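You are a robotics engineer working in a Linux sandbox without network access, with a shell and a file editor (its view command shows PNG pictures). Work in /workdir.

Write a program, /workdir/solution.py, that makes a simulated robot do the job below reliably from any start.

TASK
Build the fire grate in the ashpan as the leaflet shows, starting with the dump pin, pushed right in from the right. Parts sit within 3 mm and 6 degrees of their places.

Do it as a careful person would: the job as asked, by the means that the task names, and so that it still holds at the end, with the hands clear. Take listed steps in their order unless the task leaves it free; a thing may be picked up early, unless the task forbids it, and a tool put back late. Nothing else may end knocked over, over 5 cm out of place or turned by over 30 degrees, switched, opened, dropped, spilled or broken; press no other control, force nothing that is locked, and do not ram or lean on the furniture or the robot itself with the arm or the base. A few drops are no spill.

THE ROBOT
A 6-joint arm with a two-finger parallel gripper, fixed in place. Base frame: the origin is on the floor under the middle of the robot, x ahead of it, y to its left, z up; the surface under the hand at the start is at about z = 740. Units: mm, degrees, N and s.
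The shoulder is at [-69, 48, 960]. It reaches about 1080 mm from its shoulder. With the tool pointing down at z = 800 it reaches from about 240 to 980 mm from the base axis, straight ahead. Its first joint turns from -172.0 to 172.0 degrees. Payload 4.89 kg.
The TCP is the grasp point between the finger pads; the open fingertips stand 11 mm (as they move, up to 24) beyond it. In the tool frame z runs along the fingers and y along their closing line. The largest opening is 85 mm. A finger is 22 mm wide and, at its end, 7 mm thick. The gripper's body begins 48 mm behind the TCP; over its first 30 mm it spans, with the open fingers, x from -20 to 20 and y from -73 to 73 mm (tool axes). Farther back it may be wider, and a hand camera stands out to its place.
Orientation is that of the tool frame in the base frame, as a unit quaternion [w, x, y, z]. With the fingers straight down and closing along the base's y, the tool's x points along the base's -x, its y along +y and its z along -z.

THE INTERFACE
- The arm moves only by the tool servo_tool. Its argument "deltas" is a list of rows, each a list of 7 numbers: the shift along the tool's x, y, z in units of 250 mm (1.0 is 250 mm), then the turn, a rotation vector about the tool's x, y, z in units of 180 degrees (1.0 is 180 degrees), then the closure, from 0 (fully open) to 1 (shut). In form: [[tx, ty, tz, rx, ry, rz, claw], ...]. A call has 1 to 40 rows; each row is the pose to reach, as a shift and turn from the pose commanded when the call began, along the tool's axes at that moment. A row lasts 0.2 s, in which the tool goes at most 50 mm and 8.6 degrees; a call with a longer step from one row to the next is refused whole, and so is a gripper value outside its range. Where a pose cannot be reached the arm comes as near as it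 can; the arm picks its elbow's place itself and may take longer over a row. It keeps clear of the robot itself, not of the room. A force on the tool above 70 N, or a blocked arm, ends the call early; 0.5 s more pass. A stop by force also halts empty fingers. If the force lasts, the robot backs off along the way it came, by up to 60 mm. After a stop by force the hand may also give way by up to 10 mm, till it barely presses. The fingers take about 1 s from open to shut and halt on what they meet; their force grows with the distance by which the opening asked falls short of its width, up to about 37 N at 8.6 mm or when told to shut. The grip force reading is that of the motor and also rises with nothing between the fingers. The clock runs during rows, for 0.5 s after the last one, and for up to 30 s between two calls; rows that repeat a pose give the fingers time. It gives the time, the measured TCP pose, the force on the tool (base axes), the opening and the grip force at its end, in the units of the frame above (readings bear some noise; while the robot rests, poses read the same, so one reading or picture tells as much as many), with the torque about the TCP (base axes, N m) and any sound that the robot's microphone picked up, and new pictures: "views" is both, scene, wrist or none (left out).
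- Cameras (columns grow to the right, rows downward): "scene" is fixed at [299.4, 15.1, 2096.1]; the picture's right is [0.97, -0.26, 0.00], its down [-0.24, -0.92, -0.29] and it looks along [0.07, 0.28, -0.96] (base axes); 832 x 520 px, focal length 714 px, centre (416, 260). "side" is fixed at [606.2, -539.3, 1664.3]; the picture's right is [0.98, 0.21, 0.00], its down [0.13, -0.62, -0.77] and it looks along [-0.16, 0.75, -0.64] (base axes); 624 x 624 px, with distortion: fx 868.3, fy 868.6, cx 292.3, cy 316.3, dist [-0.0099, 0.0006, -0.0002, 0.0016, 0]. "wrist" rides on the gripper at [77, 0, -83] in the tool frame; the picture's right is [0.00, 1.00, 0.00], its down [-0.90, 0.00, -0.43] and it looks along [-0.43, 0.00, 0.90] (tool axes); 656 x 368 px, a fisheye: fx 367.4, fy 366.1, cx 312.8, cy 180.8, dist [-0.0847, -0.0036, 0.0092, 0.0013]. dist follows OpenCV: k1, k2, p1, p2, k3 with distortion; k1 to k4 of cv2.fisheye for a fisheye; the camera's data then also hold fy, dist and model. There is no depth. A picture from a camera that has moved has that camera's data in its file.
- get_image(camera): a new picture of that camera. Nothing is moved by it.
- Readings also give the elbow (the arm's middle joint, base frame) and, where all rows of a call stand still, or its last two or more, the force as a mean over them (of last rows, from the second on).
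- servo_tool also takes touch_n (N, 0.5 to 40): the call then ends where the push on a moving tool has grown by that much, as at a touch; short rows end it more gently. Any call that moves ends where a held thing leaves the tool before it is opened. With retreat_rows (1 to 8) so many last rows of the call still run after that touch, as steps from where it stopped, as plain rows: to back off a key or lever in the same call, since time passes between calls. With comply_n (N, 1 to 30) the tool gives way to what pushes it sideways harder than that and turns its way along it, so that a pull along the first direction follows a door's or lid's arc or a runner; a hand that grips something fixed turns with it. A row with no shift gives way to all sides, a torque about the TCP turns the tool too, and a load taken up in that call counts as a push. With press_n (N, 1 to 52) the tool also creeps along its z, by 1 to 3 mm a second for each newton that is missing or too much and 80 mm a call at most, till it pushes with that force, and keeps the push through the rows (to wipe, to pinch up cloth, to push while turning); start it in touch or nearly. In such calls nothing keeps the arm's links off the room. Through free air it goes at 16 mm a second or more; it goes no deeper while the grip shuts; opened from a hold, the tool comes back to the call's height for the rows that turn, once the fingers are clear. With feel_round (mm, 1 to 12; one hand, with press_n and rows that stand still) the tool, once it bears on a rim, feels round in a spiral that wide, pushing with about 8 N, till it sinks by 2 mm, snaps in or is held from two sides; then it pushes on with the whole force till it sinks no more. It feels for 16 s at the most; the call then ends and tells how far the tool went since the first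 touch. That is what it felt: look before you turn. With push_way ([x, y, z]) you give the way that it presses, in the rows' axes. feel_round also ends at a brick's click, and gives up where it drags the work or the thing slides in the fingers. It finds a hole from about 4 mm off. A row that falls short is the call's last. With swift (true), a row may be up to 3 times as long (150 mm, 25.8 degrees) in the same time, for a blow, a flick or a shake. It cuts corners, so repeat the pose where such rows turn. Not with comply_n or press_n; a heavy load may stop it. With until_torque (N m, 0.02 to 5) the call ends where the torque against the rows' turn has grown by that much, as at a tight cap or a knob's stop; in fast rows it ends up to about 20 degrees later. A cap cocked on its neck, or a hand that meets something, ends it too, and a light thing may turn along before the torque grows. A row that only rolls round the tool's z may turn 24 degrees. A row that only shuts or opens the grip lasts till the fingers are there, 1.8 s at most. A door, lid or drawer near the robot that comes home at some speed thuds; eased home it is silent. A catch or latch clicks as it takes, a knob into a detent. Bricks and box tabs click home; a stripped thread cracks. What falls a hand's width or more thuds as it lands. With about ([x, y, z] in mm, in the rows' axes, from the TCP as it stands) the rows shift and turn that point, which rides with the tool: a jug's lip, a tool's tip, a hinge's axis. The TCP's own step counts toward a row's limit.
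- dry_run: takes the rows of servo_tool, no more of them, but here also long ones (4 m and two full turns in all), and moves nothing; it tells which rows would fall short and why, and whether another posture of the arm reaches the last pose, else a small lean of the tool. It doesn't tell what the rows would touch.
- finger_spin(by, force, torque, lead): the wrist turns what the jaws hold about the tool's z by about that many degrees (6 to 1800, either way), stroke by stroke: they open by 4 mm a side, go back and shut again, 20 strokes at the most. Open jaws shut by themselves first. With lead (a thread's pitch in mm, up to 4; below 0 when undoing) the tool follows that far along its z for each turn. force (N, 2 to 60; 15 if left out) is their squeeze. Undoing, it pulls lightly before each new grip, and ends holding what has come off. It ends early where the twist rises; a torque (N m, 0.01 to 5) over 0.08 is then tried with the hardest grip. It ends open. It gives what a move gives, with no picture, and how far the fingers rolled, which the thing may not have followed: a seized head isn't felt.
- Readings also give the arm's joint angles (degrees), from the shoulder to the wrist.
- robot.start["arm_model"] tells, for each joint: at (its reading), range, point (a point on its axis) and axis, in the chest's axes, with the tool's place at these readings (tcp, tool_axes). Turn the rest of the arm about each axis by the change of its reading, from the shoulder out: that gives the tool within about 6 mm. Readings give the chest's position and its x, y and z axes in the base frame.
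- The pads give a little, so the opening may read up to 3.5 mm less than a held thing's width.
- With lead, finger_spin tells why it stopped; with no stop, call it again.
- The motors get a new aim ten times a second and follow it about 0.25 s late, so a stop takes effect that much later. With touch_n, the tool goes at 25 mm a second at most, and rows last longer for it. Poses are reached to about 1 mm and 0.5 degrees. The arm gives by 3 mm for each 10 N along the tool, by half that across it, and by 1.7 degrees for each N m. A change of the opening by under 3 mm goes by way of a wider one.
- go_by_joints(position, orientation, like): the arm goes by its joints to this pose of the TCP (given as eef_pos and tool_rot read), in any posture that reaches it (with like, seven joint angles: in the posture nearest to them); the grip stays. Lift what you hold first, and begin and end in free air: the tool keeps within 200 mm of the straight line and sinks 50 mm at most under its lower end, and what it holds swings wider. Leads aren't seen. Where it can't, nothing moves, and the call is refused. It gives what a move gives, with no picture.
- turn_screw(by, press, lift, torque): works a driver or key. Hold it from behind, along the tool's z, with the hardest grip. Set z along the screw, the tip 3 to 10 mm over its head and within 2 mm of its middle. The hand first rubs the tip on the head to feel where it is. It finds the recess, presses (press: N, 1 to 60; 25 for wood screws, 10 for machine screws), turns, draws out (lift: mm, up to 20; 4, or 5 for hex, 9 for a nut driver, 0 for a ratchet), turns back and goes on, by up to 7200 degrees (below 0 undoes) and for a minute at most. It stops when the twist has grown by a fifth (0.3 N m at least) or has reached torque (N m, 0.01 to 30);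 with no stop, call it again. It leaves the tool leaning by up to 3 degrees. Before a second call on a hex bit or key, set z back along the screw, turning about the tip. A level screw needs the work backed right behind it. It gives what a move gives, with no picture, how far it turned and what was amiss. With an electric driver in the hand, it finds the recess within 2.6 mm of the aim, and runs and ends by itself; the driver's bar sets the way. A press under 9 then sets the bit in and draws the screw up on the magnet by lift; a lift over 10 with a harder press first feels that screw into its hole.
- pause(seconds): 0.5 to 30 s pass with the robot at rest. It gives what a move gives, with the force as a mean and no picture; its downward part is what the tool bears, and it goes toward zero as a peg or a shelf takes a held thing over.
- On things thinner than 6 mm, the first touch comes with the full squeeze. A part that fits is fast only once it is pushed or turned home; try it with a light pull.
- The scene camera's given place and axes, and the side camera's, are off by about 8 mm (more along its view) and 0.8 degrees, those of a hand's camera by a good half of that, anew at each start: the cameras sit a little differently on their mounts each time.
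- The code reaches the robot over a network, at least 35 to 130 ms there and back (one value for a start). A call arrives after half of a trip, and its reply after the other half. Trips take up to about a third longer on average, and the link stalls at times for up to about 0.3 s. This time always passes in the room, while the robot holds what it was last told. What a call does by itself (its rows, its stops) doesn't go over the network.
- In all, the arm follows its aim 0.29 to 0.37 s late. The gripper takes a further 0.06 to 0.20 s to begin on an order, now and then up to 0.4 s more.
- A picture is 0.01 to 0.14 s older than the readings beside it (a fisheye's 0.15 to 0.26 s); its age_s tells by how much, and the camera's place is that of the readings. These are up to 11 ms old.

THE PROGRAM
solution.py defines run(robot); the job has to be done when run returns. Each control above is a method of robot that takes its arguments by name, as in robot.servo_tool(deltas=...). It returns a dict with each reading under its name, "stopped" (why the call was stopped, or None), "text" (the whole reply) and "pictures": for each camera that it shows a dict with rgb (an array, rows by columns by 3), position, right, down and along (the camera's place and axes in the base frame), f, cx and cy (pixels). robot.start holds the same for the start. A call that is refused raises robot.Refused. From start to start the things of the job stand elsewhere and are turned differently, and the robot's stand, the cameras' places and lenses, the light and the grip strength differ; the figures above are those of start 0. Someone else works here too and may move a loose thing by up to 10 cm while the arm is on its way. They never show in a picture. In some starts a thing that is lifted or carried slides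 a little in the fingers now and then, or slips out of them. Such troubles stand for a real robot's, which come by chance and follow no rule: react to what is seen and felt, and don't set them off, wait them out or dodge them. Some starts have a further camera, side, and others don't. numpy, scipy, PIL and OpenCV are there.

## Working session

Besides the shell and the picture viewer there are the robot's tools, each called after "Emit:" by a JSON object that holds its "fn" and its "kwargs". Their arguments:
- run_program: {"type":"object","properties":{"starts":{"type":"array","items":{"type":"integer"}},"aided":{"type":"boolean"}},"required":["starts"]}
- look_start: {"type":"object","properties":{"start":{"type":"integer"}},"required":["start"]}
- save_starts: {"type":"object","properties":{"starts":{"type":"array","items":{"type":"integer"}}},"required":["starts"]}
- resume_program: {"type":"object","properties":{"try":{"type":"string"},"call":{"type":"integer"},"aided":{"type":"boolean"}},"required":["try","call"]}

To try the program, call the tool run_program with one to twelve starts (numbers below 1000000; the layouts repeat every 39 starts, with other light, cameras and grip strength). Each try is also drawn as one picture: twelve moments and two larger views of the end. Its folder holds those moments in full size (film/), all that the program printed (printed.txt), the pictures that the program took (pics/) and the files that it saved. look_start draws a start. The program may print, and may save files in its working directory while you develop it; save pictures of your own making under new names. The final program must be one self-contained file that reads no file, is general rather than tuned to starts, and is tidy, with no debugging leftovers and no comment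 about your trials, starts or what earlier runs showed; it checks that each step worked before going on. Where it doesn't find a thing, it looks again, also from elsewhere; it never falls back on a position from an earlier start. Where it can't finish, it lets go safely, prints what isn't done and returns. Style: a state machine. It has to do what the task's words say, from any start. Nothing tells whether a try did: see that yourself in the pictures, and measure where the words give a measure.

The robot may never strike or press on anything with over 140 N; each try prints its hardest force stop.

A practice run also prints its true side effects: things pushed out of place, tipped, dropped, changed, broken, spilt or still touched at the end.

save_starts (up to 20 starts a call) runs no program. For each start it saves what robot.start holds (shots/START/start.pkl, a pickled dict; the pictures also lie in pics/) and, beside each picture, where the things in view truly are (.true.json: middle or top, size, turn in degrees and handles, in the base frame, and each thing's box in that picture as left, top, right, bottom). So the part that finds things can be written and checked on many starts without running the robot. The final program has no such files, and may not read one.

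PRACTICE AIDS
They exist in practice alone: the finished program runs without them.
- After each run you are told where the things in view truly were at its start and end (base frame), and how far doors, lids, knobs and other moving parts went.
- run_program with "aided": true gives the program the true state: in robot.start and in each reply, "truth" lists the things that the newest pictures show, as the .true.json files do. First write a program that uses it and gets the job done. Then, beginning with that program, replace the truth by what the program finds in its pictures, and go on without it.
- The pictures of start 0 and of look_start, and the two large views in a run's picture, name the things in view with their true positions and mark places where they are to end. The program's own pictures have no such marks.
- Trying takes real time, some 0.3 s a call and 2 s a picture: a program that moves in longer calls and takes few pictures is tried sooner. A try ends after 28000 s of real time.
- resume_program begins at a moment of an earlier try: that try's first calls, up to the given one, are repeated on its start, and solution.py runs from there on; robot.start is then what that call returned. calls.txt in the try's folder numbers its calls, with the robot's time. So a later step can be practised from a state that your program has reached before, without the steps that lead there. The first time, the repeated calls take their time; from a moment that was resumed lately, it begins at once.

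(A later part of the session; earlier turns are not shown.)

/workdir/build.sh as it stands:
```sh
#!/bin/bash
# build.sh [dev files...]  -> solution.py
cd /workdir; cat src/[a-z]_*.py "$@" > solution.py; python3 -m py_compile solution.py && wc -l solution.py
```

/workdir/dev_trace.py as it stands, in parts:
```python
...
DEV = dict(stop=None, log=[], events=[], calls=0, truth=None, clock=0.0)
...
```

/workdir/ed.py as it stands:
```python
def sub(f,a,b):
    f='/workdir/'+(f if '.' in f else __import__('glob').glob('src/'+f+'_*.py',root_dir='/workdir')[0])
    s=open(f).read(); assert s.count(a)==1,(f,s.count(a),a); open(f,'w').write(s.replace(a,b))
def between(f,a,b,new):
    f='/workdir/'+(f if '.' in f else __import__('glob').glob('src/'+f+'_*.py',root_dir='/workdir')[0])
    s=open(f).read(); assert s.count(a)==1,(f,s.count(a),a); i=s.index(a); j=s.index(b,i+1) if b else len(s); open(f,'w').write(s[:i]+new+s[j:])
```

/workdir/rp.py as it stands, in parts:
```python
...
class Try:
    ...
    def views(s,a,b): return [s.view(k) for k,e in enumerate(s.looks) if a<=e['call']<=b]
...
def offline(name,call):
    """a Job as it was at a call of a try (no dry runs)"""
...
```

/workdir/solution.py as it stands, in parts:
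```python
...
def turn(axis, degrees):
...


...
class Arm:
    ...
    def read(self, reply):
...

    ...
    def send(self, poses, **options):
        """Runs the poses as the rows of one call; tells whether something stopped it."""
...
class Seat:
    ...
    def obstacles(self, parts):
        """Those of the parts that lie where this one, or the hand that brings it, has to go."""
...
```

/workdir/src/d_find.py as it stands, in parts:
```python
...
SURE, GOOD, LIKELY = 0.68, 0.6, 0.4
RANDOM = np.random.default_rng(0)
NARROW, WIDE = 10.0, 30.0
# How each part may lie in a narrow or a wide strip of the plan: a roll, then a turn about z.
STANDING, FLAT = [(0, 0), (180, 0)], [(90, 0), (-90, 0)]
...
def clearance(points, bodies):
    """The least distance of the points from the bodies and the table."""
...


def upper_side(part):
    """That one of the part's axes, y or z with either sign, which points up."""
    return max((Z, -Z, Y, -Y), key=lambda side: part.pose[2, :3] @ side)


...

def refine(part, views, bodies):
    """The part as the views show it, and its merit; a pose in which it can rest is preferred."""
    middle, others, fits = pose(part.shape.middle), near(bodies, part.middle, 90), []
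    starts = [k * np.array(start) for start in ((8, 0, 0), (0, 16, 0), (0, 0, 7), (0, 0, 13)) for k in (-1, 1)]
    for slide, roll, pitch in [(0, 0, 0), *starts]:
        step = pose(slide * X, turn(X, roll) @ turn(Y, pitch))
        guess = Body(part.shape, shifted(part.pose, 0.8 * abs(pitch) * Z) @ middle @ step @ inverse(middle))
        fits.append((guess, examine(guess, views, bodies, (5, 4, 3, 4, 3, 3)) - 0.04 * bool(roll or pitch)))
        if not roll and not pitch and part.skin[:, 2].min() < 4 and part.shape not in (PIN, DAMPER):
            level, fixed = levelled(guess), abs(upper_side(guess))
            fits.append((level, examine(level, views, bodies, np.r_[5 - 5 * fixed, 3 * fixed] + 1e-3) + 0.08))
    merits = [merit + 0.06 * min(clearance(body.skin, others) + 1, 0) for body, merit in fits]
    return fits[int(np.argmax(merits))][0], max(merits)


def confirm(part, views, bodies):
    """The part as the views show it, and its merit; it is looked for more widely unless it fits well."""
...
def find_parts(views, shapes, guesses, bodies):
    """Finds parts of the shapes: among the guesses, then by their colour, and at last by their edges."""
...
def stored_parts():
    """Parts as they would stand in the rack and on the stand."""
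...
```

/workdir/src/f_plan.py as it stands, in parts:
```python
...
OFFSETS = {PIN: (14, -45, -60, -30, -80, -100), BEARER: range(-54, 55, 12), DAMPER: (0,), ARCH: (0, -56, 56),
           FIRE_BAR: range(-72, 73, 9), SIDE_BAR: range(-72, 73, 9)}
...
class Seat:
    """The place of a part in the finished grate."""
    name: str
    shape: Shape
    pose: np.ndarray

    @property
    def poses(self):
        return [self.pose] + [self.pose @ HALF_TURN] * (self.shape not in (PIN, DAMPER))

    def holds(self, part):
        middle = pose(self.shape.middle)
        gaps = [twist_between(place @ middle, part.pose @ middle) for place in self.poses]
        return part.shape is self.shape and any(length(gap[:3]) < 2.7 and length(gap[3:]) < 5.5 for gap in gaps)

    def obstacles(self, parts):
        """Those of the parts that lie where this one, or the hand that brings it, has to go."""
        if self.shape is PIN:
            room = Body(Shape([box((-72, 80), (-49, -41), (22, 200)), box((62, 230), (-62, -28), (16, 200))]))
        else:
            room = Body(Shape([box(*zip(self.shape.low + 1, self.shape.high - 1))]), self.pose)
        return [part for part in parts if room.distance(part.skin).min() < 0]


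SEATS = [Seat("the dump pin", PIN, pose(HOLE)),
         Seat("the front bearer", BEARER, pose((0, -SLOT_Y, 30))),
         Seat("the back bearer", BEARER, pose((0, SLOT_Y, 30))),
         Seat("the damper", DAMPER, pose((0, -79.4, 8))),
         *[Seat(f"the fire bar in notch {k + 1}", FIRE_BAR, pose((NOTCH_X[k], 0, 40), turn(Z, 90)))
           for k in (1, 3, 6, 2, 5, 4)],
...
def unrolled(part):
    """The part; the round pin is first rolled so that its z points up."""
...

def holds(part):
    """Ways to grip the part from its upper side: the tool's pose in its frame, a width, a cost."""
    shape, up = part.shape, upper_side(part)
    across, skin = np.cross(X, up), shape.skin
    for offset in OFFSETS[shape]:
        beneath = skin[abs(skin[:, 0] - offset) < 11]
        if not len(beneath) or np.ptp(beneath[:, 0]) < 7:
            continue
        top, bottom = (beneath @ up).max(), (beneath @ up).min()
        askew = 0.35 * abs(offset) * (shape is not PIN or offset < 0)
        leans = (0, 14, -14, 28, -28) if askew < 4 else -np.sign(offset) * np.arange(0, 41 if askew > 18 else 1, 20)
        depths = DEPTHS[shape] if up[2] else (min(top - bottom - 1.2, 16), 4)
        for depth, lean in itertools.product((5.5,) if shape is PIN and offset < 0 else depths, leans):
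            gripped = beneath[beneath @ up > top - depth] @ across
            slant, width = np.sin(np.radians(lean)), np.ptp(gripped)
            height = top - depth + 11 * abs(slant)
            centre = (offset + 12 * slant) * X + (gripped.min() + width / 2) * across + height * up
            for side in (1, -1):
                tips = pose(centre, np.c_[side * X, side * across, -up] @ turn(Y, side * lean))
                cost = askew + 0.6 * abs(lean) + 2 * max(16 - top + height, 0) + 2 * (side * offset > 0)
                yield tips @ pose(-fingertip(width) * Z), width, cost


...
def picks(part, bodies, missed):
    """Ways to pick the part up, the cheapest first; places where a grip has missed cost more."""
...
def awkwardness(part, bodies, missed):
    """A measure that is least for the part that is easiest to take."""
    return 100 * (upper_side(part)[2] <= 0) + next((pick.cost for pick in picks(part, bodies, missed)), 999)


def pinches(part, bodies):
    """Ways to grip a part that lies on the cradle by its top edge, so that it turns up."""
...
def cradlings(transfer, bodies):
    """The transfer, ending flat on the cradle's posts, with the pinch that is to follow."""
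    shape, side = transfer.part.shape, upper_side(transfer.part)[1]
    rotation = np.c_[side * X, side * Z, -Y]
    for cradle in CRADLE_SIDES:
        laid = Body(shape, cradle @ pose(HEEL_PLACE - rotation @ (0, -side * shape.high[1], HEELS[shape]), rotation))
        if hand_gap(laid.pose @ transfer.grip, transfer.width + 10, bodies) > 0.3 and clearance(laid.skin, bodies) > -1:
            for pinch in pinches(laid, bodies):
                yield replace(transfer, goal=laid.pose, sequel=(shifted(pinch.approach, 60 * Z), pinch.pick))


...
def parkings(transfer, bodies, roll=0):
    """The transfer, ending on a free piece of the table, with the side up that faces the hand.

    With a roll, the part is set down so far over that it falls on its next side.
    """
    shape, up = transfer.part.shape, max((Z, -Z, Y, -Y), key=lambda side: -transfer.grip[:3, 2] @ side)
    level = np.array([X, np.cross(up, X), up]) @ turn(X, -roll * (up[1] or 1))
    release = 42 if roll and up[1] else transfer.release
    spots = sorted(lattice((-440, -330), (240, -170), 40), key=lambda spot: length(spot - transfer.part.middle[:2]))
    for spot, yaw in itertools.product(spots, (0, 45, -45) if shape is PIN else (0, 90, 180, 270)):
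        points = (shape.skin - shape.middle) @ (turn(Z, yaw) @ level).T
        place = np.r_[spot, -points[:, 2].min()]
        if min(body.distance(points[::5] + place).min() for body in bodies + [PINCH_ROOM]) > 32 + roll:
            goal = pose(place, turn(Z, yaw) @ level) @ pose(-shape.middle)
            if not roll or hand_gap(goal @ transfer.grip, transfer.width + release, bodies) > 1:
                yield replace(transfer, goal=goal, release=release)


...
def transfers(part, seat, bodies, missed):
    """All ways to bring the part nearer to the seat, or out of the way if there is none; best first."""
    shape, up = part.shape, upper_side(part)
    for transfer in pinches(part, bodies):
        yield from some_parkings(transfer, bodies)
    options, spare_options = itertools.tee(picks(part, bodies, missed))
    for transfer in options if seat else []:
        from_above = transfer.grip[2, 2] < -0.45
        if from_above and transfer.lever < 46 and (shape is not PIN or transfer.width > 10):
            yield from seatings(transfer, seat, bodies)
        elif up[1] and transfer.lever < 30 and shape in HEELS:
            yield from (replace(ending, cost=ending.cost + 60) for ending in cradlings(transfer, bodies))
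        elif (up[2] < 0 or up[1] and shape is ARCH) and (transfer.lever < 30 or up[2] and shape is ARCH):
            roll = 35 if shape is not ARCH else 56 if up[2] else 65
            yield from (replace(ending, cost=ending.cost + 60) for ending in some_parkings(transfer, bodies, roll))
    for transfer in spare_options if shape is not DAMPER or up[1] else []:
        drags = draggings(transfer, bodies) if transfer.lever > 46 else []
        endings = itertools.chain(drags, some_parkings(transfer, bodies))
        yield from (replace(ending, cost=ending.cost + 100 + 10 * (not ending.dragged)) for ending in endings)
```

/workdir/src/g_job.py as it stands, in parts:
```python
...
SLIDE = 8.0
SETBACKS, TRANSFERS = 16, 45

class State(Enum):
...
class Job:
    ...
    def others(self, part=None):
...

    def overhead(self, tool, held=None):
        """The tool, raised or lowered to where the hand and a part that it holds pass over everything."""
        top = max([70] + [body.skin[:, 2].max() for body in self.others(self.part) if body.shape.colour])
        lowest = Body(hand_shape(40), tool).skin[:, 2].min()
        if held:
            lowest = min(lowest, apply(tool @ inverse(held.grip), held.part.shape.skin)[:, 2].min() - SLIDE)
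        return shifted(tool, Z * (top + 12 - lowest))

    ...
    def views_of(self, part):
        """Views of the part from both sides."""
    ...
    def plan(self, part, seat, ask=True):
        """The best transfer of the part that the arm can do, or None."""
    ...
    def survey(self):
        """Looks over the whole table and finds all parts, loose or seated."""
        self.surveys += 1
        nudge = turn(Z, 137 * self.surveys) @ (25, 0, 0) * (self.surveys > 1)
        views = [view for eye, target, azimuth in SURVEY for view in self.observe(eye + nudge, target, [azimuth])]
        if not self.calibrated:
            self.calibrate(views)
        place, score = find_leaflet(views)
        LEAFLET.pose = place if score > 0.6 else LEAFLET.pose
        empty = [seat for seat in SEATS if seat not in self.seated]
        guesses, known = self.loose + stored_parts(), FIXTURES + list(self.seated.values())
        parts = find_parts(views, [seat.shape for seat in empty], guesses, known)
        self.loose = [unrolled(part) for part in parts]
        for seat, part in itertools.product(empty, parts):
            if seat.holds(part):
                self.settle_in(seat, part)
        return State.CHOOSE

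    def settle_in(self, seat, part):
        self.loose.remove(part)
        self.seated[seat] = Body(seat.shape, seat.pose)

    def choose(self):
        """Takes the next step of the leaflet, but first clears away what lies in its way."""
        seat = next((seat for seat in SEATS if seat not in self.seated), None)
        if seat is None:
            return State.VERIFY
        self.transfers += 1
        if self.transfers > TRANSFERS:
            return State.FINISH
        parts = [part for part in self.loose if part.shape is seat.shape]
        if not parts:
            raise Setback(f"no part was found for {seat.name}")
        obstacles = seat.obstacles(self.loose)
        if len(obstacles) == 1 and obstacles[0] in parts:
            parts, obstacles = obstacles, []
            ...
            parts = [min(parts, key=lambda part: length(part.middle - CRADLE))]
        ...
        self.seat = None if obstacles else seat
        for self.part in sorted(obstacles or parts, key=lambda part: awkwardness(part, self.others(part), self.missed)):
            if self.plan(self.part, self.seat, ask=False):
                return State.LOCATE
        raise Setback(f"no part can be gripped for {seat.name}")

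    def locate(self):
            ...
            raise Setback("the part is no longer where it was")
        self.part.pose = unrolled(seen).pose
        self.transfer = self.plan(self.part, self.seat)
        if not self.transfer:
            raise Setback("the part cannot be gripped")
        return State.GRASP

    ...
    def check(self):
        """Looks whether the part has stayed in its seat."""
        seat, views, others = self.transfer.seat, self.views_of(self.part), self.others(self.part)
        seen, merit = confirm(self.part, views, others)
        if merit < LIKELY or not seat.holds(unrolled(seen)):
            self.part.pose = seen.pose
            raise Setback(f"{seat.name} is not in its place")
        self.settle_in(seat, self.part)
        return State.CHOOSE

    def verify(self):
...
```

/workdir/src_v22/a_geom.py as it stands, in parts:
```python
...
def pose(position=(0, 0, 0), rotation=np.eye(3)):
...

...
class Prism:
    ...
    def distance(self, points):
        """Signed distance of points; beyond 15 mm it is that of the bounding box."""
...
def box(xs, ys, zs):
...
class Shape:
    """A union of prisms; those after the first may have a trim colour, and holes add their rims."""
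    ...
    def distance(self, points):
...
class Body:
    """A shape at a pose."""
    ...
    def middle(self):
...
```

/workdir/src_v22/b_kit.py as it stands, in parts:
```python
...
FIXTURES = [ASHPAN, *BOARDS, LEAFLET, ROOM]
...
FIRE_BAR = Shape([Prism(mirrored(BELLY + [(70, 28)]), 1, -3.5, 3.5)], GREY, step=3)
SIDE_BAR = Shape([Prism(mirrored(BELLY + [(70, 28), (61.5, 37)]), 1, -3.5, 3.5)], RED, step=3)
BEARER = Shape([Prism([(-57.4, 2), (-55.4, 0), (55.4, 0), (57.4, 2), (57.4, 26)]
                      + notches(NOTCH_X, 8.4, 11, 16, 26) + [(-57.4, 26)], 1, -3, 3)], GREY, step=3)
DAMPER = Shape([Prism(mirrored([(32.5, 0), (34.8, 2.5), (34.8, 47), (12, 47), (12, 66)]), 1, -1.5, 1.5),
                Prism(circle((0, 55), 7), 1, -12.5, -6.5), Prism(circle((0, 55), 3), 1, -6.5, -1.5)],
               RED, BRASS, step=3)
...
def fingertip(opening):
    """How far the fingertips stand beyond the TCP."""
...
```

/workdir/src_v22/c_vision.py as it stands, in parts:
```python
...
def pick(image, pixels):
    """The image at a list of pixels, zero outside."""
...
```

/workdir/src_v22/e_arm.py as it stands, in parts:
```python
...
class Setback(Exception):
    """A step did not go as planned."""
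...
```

```bash
cd /workdir && cp -r src src_v28 && cat > e1.py <<'E'
from ed import *
sub('f','''def holds(part):
    """Ways to grip the part from its upper side: the tool's pose in its frame, a width, a cost."""
    shape, up = part.shape, upper_side(part)
    across, skin = np.cross(X, up), shape.skin
    for offset in OFFSETS[shape]:
        beneath = skin[abs(skin[:, 0] - offset) < 11]
''','''def holds(part):
    """Ways to grip the part from a side that faces up: the tool's pose in its frame, a width, a cost."""
    shape, rise = part.shape, part.pose[2, :3]
    most = rise @ upper_side(part)
    for up, offset in itertools.product([side for side in SIDES if rise @ side >= min(most, 0.42)], OFFSETS[shape]):
        across, beneath = np.cross(X, up), shape.skin[abs(shape.skin[:, 0] - offset) < 11]
''')
sub('f','''                cost = askew + 0.6 * abs(lean) + 2 * max(16 - top + height, 0) + 2 * (side * offset > 0)
                yield tips @ pose(-fingertip(width) * Z), width, cost
''','''                cost = askew + 0.6 * abs(lean) + 2 * max(16 - top + height, 0) + 2 * (side * offset > 0)
                yield tips @ pose(-fingertip(width) * Z), width, cost + 40 * (most - rise @ up)
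''')
sub('f','''    @property
    def lever(self):''','''    @property
    def side(self):
        """That side of the part which faces the hand."""
        return max(SIDES, key=lambda side: -self.grip[:3, 2] @ side)

    @property
    def lever(self):''')
sub('f','shape, side = transfer.part.shape, upper_side(transfer.part)[1]','shape, side = transfer.part.shape, transfer.side[1]')
sub('f','shape, up = transfer.part.shape, max((Z, -Z, Y, -Y), key=lambda side: -transfer.grip[:3, 2] @ side)','shape, up = transfer.part.shape, transfer.side')
sub('f','''    shape, up = part.shape, upper_side(part)
    for transfer in pinches(part, bodies):''','''    shape = part.shape
    for transfer in pinches(part, bodies):''')
sub('f','''        from_above = transfer.grip[2, 2] < -0.45
''','''        up, from_above = transfer.side, transfer.grip[2, 2] < -0.45
''')
sub('f','spare_options if shape is not DAMPER or up[1] else []','spare_options if shape is not DAMPER or upper_side(part)[1] else []')
sub('f','''            room = Body(Shape([box(*zip(self.shape.low + 1, self.shape.high - 1))]), self.pose)
''','''            inside = list(zip(self.shape.low + 1, self.shape.high - 1))
            room = Body(Shape([box(*inside), box(inside[0], inside[1] + np.array([-3, 3]), (inside[2][1], 150))]), self.pose)
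''')
sub('f','''    """A measure that is least for the part that is easiest to take."""
    return 100 * (upper_side(part)[2] <= 0) + next((pick.cost for pick in picks(part, bodies, missed)), 999)
''','''    """A measure that is least for a part that lies on the pan, and else for the one easiest to take."""
    on_pan, tipped = (abs(part.middle[:2]) < (70, 90)).all(), upper_side(part)[2] <= 0
    return 100 * tipped - 300 * on_pan + next((pick.cost for pick in picks(part, bodies, missed)), 999)
''')
sub('d','''    return max((Z, -Z, Y, -Y), key=lambda side: part.pose[2, :3] @ side)''','''    return max(SIDES, key=lambda side: part.pose[2, :3] @ side)''')
sub('d','''NARROW, WIDE = 10.0, 30.0
''','''SIDES = Z, -Z, Y, -Y
NARROW, WIDE = 10.0, 30.0
''')
sub('d','''def refine(part, views, bodies):''','''def unrest(part, bodies):
    """A cost for a pose in which the part lies in other things, or is tilted with nothing to lean on."""
    tilted = part.shape in (FIRE_BAR, SIDE_BAR, BEARER) and part.pose[2, :3] @ upper_side(part) < 0.99
    alone = all(body.distance(part.skin).min() > 5 for body in bodies)
    return 0.06 * max(-1 - clearance(part.skin, bodies), 0) + 0.2 * (tilted and alone)


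def refine(part, views, bodies):''')
sub('d','merits = [merit + 0.06 * min(clearance(body.skin, others) + 1, 0) for body, merit in fits]','merits = [merit - unrest(body, others) for body, merit in fits]')
sub('g','''        for seat, part in itertools.product(empty, parts):
            if seat.holds(part):
                self.settle_in(seat, part)
        return State.CHOOSE

    def settle_in(self, seat, part):
        self.loose.remove(part)
        self.seated[seat] = Body(seat.shape, seat.pose)
''','''        for part in parts:
            self.settles(part)
        return State.CHOOSE

    def settles(self, part):
        """Whether the part is in a seat that was empty; if so, it counts as seated from now on."""
        for seat in SEATS:
            if seat not in self.seated and seat.holds(part):
                self.loose.remove(part)
                self.seated[seat] = Body(seat.shape, seat.pose)
                return True
        return False
''')
sub('g','''        empty = [seat for seat in SEATS if seat not in self.seated]
        guesses, known = self.loose + stored_parts(), FIXTURES + list(self.seated.values())
        parts = find_parts(views, [seat.shape for seat in empty], guesses, known)
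''','''        shapes = [seat.shape for seat in SEATS if seat not in self.seated]
        parts = find_parts(views, shapes, self.loose + stored_parts(), FIXTURES + list(self.seated.values()))
''')
sub('g','''        for self.part in sorted(obstacles or parts, key=lambda part: awkwardness(part, self.others(part), self.missed)):
            if self.plan(self.part, self.seat, ask=False):
                return State.LOCATE
        raise Setback(f"no part can be gripped for {seat.name}")
''','''        parts = sorted(obstacles or parts, key=lambda part: awkwardness(part, self.others(part), self.missed))
        feasible = (part for part in parts if self.plan(part, self.seat, ask=False))
        self.part = next(feasible, parts[self.setbacks % len(parts)])
        return State.LOCATE
''')
sub('g','''        self.part.pose = unrolled(seen).pose
        self.transfer = self.plan''','''        self.part.pose = unrolled(seen).pose
        if self.settles(self.part):
            return State.CHOOSE
        self.transfer = self.plan''')
sub('g','''        seat, views, others = self.transfer.seat, self.views_of(self.part), self.others(self.part)
        seen, merit = confirm(self.part, views, others)
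        if merit < LIKELY or not seat.holds(unrolled(seen)):
            self.part.pose = seen.pose
            raise Setback(f"{seat.name} is not in its place")
        self.settle_in(seat, self.part)
        return State.CHOOSE
''','''        seen, merit = confirm(self.part, self.views_of(self.part), self.others(self.part))
        self.part.pose = unrolled(seen).pose
        if merit < LIKELY or not self.settles(self.part):
            raise Setback(f"{self.seat.name} is not in its place")
        return State.CHOOSE
''')
sub('g','''        top = max([70] + [body.skin[:, 2].max() for body in self.others(self.part) if body.shape.colour])''','''        top = max([70] + [body.skin[:, 2].max() for body in self.others(held and held.part) if body.shape.colour])''')
sub('g','SETBACKS, TRANSFERS = 16, 45','SETBACKS, TRANSFERS = 24, 60')
E
python3 e1.py; cat dev_trace.py | cut -c1-200; cat v/slips.py v/opt.py
```

```text
# ---- development tracing (not part of the final program)
import pickle, time, traceback
np.set_printoptions(precision=1, suppress=True, linewidth=200)
DEV = dict(stop=None, log=[], events=[], calls=0, truth=None, clock=0.0)
DEV_NAME = {SIDE_BAR: 'tall side bar', FIRE_BAR: 'grey fire bar', BEARER: 'toothed bearer', DAMPER: 'red damper', PIN: 'dump pin', ARCH: 'steel fire arch'}


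def dev_log(*a):
    import re
    line = "%d %.0fs " % (DEV['calls'], DEV['clock']) + " ".join(str(x) for x in a)
    DEV['log'].append(re.sub(r' +', ' ', re.sub(r'-?0\.(?=[ \]])', '0', line)).replace('[ ', '[').replace(' ]', ']').replace('. ', ' ').replace('.]', ']'))


def dev_pose(p):
    return "%s%s" % (p[:3, 3], Rotation.from_matrix(p[:3, :3]).as_euler('xyz', degrees=True)) if DEV.get('long') else "%s%s" % (p[:3, 3], Rotation.from_matrix(p[:3, :3]).as_euler('xyz', degrees=True).


class DevRobot:
    def __init__(self, robot):
        self.r, self.start, self.Refused = robot, robot.start, robot.Refused

    def __getattr__(self, name):
        def call(**k):
            reply = getattr(self.r, name)(**k)
            DEV['calls'] += 1
            if DEV['calls'] > DEV.get('cap', 2000):
                raise RuntimeError('call cap')
            DEV['clock'] = reply.get('clock', DEV['clock'])
            DEV['truth'] = reply.get('truth', DEV['truth'])
            DEV['reply'] = reply
            if name == 'dry_run' and 'every row' not in reply['text']:
                DEV['dry'] = DEV.get('dry', 0) + 1
            return reply
        return call


def dev_truth(job, body):
    if not DEV['truth'] or body is None:
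        return ''
    ts = [(apply(inverse(job.arm.kit), t['centre']), t) for t in DEV['truth'] if t['name'] == DEV_NAME[body.shape]]
    if not ts:
        return 'T none'
    c, t = min(ts, key=lambda e: length(e[0] - body.middle))
    return 'T-est %s yaw %.0f tilt %s' % (c - body.middle, wrapped(2 * (t['yaw'] - heading(job.arm.kit[:, 0]) - heading(body.pose[:, 0]) + 90 * ('bar' in t['name']))) / 2, t['tilt'])


def dev_patch(job):
    arm = job.arm
    send, look, refine_, confirm_ = arm.send, arm.look, refine, confirm

    def dsend(poses, **o):
        r = send(poses, **o)
        if DEV['truth'] and DEV.get('track') and arm.closure > 0.99 and DEV['state'] in ('grasp', 'carry', 'insert', 'set_down') and job.part:
            rep = DEV['reply']
            if DEV['track'] > 1:
                dlook()
            ts = [(apply(inverse(arm.reading), t['centre']), t) for t in DEV['truth'] if t['name'] == DEV_NAME[job.part.shape]]
            if ts:
                c, t = min(ts, key=lambda e: length(e[0]))
                dev_log('     T', DEV['state'], c, t['tilt'], 'z %.0f' % arm.tool[2, 3], 'op', arm.opening)
            DEV['reply'] = rep
        if r or o and length(arm.force) > 5:
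            rep = DEV['reply']
            extra = [l for l in arm.text.split('\n') if l.split(':')[0] not in rep and not l.startswith(('mean', 'stopped'))]
            dev_log('   ', 'feel' if o else 'move', *o.values(), dev_pose(arm.tool), 'F', arm.force, 'op', arm.opening, 'STOP' * r, ' '.join(extra)[:160], '' if o else rep['stopped'])
        return r

    def dlook():
        v = look()
        DEV['events'].append(dict(kind='look', call=DEV['calls'], tool=v.tool, opening=v.opening, tint=arm.table_tint, state=DEV.get('state'), truth=DEV['truth']))
        return v

    def drefine(part, *a, **k):
        seen, merit = refine_(part, *a, **k)
        DEV['state'] != 'survey' and dev_log('  inspect', DEV_NAME[part.shape], 'q %.2f' % merit, dev_pose(seen.pose), 'moved', twist_between(part.pose, seen.pose), dev_truth(job, seen))
        return seen, merit

    def dconfirm(body, *a, **k):
        seen, merit = confirm_(body, *a, **k)
        if DEV['state'] == 'check' or DEV['state'] == 'verify' and merit < 0.55:
            dev_log('  confirm', DEV_NAME[body.shape], 'q %.2f' % merit, dev_pose(seen.pose), 'moved', twist_between(body.pose, seen.pose), dev_truth(job, seen))
        return seen, merit
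    arm.send, arm.look = dsend, dlook
    globals().update(refine=drefine, confirm=dconfirm)
    calibrate_ = calibrate

    def dcal(*a):
        r = calibrate_(*a)
        DEV.setdefault('cal', []).append('%.2f' % r[2])
        if len(a[3]) == 3:
            dev_log('  cal', *DEV.pop('cal'), twist_between(arm.kit, r[0]), twist_between(MOUNT, r[1]))
        return r
    globals().update(calibrate=dcal)
    for st in State:
        name = st.name.lower()
        if not hasattr(job, name):
            continue

        def wrap(f=getattr(job, name), name=name):
            DEV['state'] = name
            snap = lambda bs: [(DEV_NAME[b.shape], b.pose.copy()) for b in bs]
            DEV['events'].append(dict(kind='state', state=name, call=DEV['calls'], kit=arm.kit, mount=arm.mount, loose=snap(job.loose), seated=snap(job.seated.values()),
                                      leaflet=LEAFLET.pose, part=snap([job.part]) if job.part else None, held=job.held and job.held.grip))
            t = time.process_time()
            try:
                out = f()
            except Exception as e:
                dev_log('SETBACK', name, e if isinstance(e, Setback) else traceback.format_exc()[-700:])
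                raise
            info = ''
            if name == 'survey':
                info = 'seated %d loose %d; ' % (len(job.seated), len(job.loose)) + ' '.join('%s%s%s' % (DEV_NAME[b.shape][-3:], b.middle.round().astype(int), '' if upper_side(b)[2] > 0 else upper_sid
            if name == 'locate' and job.transfer:
                tr = job.transfer
                info = 'grip %s w %.1f op %.1f cost %.0f out %s goal %s drop %.1f' % (dev_pose(tr.grip), tr.width, tr.opening, tr.cost, tr.way_out, dev_pose(tr.goal), tr.drop)
            if name == 'carry' and job.held:
                info = dev_truth(job, Body(job.part.shape, job.held_pose())) or '-' 
            t = time.process_time() - t
            if DEV.get('dry'):
                info += ' dry %d' % DEV.pop('dry')
            if info or t > 1:
                dev_log(name.upper(), '(%.0f cpu)' % t if t > 1 else '', info)
            if DEV['stop'] and name == 'check' and len(job.seated) >= DEV['stop']:
                return State.DONE
            return out
        setattr(job, name, wrap)


def run(robot):
    job = Job(DevRobot(robot))
    if 'RESUME' in globals():
        st = pickle.loads(bytes.fromhex(RESUME))
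        shape = {v: k for k, v in DEV_NAME.items()}
        job.arm.kit, job.arm.mount, job.arm.table_tint, LEAFLET.pose, job.calibrated = st['kit'], st['mount'], st['tint'], st['leaflet'], True
        job.loose = [Body(shape[n], p) for n, p in st['loose']]
        job.seated = {seat: Body(seat.shape, seat.pose) for seat in SEATS for n, p in st['seated'] if np.allclose(p, seat.pose)}
        job.find_kit = lambda: State.CHOOSE
    DEV.get('setup', lambda job: 0)(job)
    dev_patch(job)
    try:
        job.run()
    except Exception:
        print(traceback.format_exc()[-900:])
    print('seated', len(job.seated), 'setbacks', job.setbacks, 'clock', DEV['clock'])
    open('trace.txt', 'w').write('\n'.join(DEV['log']) + '\n')
    pickle.dump(DEV['events'], open('events.pkl', 'wb'))
SETBACKS=10
DEV['track']=0
DEV['cap']=1100
def _setup(job):
    rng=np.random.default_rng(int(abs(job.arm.reading[0,3])*10)+SEED)
    when={int(rng.choice(g)) for g in ([0,1,1,2,2],[4,5,6,7],[8,9,10,11])};carry=job.carry
    print('drops at',sorted(when))
    def car():
        arm,held=job.arm,job.held
        if len(job.seated) not in when or job.parking or not held.seat: return carry()
        when.remove(len(job.seated))
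        poses=arm.path(job.way(arm.aim,job.overhead(held.place@held.grip,held),held),25)
        k=int(rng.choice([i for i,p in enumerate(poses) if length(apply(p@inverse(held.grip),job.part.shape.middle)[:2])<75] or [int(np.argmin([length(p[:2,3]) for p in poses]))]))
        arm.move(*poses[:k+1]);arm.set_fingers(held.width+20)
        dev_log('DROPPED',DEV_NAME[job.part.shape],dev_pose(job.held_pose()))
        job.held=None;raise Setback('dropped on purpose')
    job.carry=car
    DEV['stop']=12
DEV['setup']=_setup
SEED,NDROP,WEIGHTS=0,4,[2,2,2,4,1,1,1,1,1,1,1.5,1.5,4]
SETBACKS=8
DEV['track']=1
```

```bash
cd /workdir && cat > t_94.py <<'E'
from rp import *
def desc(b): return '%s%s'%(b.middle.round(1),Rotation.from_matrix(b.pose[:3,:3]).as_euler('xyz',degrees=True).round().astype(int))
def pd(p): return '%s%s'%(p[:3,3].round(1),Rotation.from_matrix(p[:3,:3]).as_euler('xyz',degrees=True).round().astype(int))
for name,call in (('028_start94',640),('028_start93',352),('028_start93',456),('028_start93',590),('028_start92',660),('028_start92',250),('028_start92',176)):
  T,job=offline(name,call);t0=time.time()
  st=job.choose();tr=job.plan(job.part,job.seat,ask=False)
  print(name,call,desc(job.part),job.seat and job.seat.name,tr and (pd(tr.grip),tr.cost,pd(tr.goal),tr.drop),'%.0fs'%(time.time()-t0))
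T,job=offline('028_start92',202)
b,m=refine(job.part,T.views(198,203),job.others(job.part));print(desc(b),m)
E
python3 t_94.py
```

```text
028_start94 640 [-48.6   9.2  62.8][-54  -3  91] the fire bar in notch 5 ('[ 0.  0. 46.][180   0 180]', np.float64(29.226891329112984), '[ 6.2  0.  40. ][ 0  0 90]', 7) 7s
028_start93 352 [-30.4 -50.6  71.2][-89   0  91] the fire bar in notch 7 ('[  0. -23.  14.][ 90   0 180]', np.float64(84.0), '[ 170.  -115.5   25.5][-90   0   0]', 0.0) 1s
028_start93 456 [-25.1 -49.   70.3][ 0  5 90] None ('[-54.   0.  36.][180   0   0]', np.float64(118.9), '[ -24.7 -220.1    2.4][ 0  5 90]', 0.0) 8s
028_start93 590 [-24.   -4.5  76.8][-48   0 101] the fire bar in notch 3 ('[ 9.  0. 43.][180   0 180]', np.float64(20.403901580985977), '[-18.6   0.   40. ][ 0  0 90]', 10) 5s
028_start92 660 [21.2  1.3 54. ][-8  0 89] the fire bar in notch 6 None 21s
028_start92 250 [-138.8 -230.5    4.3][ -80    0 -180] the back bearer None 3s
028_start92 176 [ 9.4 46.7 39.1][-94  27 167] the back bearer ('[-30.  -22.6  13. ][ 90   0 180]', np.float64(155.7817496604892), '[-140. -217.    3.][ -90    0 -180]', 0.0) 12s
[-138.6 -230.1    3. ][ -90    0 -180] 0.6881081081081081
```

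```bash
cd /workdir && cat t_seq.py | cut -c1-200; cat par.sh; nproc
```

```text
from rp import *
exec(open('/workdir/src/g_job.py').read())
P=ld('poses.pkl');NAME={v:k for k,v in SHAPE_OF.items()}
def fresh(s):
    job=Job(R(start(s)));arm=job.arm;arm.kit=true_kit(s);home=pose((0,-100,200),upright(270));arm.joints=arm.solve(home,-10);arm.reading=arm.command=arm.kit@home
    job.loose=[unrolled(Body(SHAPE_OF[n],p)) for n,p in P[s]];return job
def play(job,until=13):
    out=[]
    while len(job.seated)<until and job.transfers<30:
        try: job.choose()
        except Setback as e: out.append('FAIL '+str(e));break
        t=job.plan(job.part,job.seat,ask=False);p=job.part
        tilt=np.degrees(np.arccos(min(-t.pick[2,2],1)))
        if not t.seat or t.cost>20 or tilt>12: out.append('%s%s c%d t%d%s'%(NAME[p.shape][-3:],p.middle.round().astype(int),t.cost,tilt,'' if t.seat else (' drag' if t.dragged else ' ->')+str(t.goal[:
        p.pose=t.goal
        if t.seat: job.settle_in(t.seat,p)
    return out
if __name__=='__main__':
    for s in map(int,sys.argv[1:]):
        t0=time.time();out=play(fresh(s));print(s,'%.0fs'%(time.time()-t0),'; '.join(out),flush=True)
#!/bin/bash
(OMP_NUM_THREADS=1 timeout 560 python3 $1 0 > /tmp/a0 2>&1 & OMP_NUM_THREADS=1 timeout 560 python3 $1 1 > /tmp/a1 2>&1; wait); cat /tmp/a0 /tmp/a1 | sed 's/array//g; s/  */ /g'
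2
```

```bash
cd /workdir && sed -i 's/job.settle_in(t.seat,p)/job.settles(p)/' t_seq.py && (timeout 500 python3 t_seq.py 0 13 22 38 > /tmp/a0 2>&1 & timeout 500 python3 t_seq.py 28 35 8 > /tmp/a1 2>&1; wait; cat /tmp/a0 /tmp/a1 | cut -c1-330); ./build.sh; python3 -m pyflakes solution.py 2>&1 | head; awk 'length>120{print FILENAME": "FNR": "length}' solution.py; python3 - <<'E'
import re,ast
s=open('/workdir/solution.py').read()
t=ast.parse(s)
names=set()
for n in ast.walk(t):
    if isinstance(n,(ast.FunctionDef,ast.ClassDef)): names.add(n.name)
    if isinstance(n,ast.Name) and isinstance(n.ctx,ast.Store): names.add(n.id)
    if isinstance(n,ast.Attribute) and isinstance(n.ctx,ast.Store): names.add(n.attr)
    if isinstance(n,ast.alias): names.add(n.asname or n.name)
    if isinstance(n,ast.arg): names.add(n.arg)
print([n for n in names if len(re.findall(r'\b'+re.escape(n)+r'\b',s))<2])
E
```

```text
0 20s bar[ -64 -111    3] c89 t0 ->[170 -94  26]; bar[ 170 -108   26] c0 t55 ->[  20 -310    0]
13 34s bar[ -17 -132   18] c110 t8 ->[ -20 -230    0]; per[185 114  39] c40 t45; bar[-279   60   14] c20 t0; bar[-87  32  14] c30 t0
22 30s bar[-11  84  22] c144 t20 drag[-121  105    0]
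38 20s 
28 41s bar[ 2 84 22] c160 t0 drag[  4 128   0]; bar[-376   67   14] c13 t14; bar[ -47 -112   14] c20 t0
35 21s bar[  7 -30  25] c110 t0 ->[  20 -230    0]
8 21s pin[156 -20   6] c141 t2 ->[-219 -271    8]; bar[   7 -151   15] c110 t0 ->[ -20 -270    0]; bar[ 70 115   3] c86 t0 ->[ 170 -116   26]; bar[ 170 -102   26] c0 t54 ->[-100 -230    0]
1819 solution.py
python3.13: No module named pyflakes
solution.py: 914: 121
solution.py: 1160: 125
solution.py: 1714: 121
['verify', 'choose', 'insert', 'recover', 'finish', 'locate', 'set_down', 'survey', 'carry', 'grasp', 'check']
```

```bash
cd /workdir && sed -n 1,276p src/a_geom.py | head -60
```

```text
"""Builds the fire grate in its ashpan, in the order of the leaflet.

The work is planned in the kit's frame: the origin lies on the table under the middle of the
ashpan, x points to its right, y to its back and z up. Units are mm, degrees and N.
"""
import itertools
from collections import Counter
from contextlib import suppress
from dataclasses import dataclass, field, replace
from enum import Enum, auto
from functools import cached_property, lru_cache

import cv2
import numpy as np
from scipy.spatial.transform import Rotation

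# ---------------------------------------------------------------------------------- geometry

X, Y, Z = np.eye(3)


def turn(axis, degrees):
    return Rotation.from_rotvec(np.asarray(axis, float) * degrees, degrees=True).as_matrix()


def pose(position=(0, 0, 0), rotation=np.eye(3)):
    matrix = np.eye(4)
    matrix[:3, :3], matrix[:3, 3] = rotation, position
    return matrix


def inverse(matrix):
    return pose(-matrix[:3, :3].T @ matrix[:3, 3], matrix[:3, :3].T)


def apply(matrix, points):
    return np.asarray(points, float) @ matrix[:3, :3].T + matrix[:3, 3]


def shifted(matrix, shift):
    return pose(shift) @ matrix


def twisted(matrix, twist):
    """The pose after a shift and a rotation vector, both along its own axes."""
    return matrix @ pose(twist[:3], Rotation.from_rotvec(twist[3:], degrees=True).as_matrix())


def twist_between(first, second):
    step = inverse(first) @ second
    return np.r_[step[:3, 3], Rotation.from_matrix(step[:3, :3]).as_rotvec(degrees=True)]


def length(vectors):
    return np.sqrt(dot(vectors, vectors))


def unit(vectors):
    return vectors / np.maximum(length(vectors), 1e-9)[..., None]
```

```bash
cd /workdir && for n in 914 1160 1714; do sed -n ${n}p solution.py; done; grep -n "self.force\|self.moment\|\.force\b\|\.moment\b" src/*.py | cut -c1-140
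```

```text
            if merit > least and wanted[body.shape] and all(np.mean(other.distance(core) < 1) < 0.15 for other in known):
            room = Body(Shape([box(*inside), box(inside[0], inside[1] + np.array([-3, 3]), (inside[2][1], 150))]), self.pose)
        for count, (side, up) in enumerate([(0, 0), (0, 0), (0, 1.5), (1.5, 0), (-1.5, 0), (0, -1.5), (0, 3), (0, 4.5)]):
src/e_arm.py:31:        self.force = np.array(reply.get("mean force", reply["contact_force"])) @ self.kit[:3, :3]
src/e_arm.py:32:        self.moment = 1000 * np.array(reply["moment"]) @ self.kit[:3, :3]
```

```bash
cd /workdir && cat > e2.py <<'E'
from ed import *
sub('e','''        self.force = np.array(reply.get("mean force", reply["contact_force"])) @ self.kit[:3, :3]
        self.moment = 1000 * np.array(reply["moment"]) @ self.kit[:3, :3]
''','')
sub('d','''            if merit > least and wanted[body.shape] and all(np.mean(other.distance(core) < 1) < 0.15 for other in known):
''','''            apart = (np.mean(other.distance(core) < 1) < 0.15 for other in known)
            if merit > least and wanted[body.shape] and all(apart):
''')
sub('f','''            inside = list(zip(self.shape.low + 1, self.shape.high - 1))
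            room = Body(Shape([box(*inside), box(inside[0], inside[1] + np.array([-3, 3]), (inside[2][1], 150))]), self.pose)
''','''            along, across, up = np.c_[self.shape.low + 1, self.shape.high - 1]
            room = Body(Shape([box(along, across, up), box(along, across + (-3, 3), (up[1], 150))]), self.pose)
''')
sub('g','''        for count, (side, up) in enumerate([(0, 0), (0, 0), (0, 1.5), (1.5, 0), (-1.5, 0), (0, -1.5), (0, 3), (0, 4.5)]):
''','''        offsets = (0, 0), (0, 0), (0, 1.5), (1.5, 0), (-1.5, 0), (0, -1.5), (0, 3), (0, 4.5)
        for count, (side, up) in enumerate(offsets):
''')
s=open('dev_trace.py').read()
s=s.replace("        r = send(poses, **o)\n","        r = send(poses, **o)\n        arm.force = np.array(DEV['reply'].get('mean force', DEV['reply']['contact_force'])) @ arm.kit[:3, :3]\n")
open('dev_trace.py','w').write(s)
E
python3 e2.py && ./build.sh && cp solution.py tidy_029.py && python3 -c "
import solution as s
print([x.name for x in s.SEATS if x.obstacles([s.Body(s.FIRE_BAR,s.pose((-18.6,0,70),s.turn(s.Z,90)))])])"
```

```text
1819 solution.py
['the dump pin', 'the front bearer', 'the back bearer', 'the fire bar in notch 3', 'the fire arch']
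```

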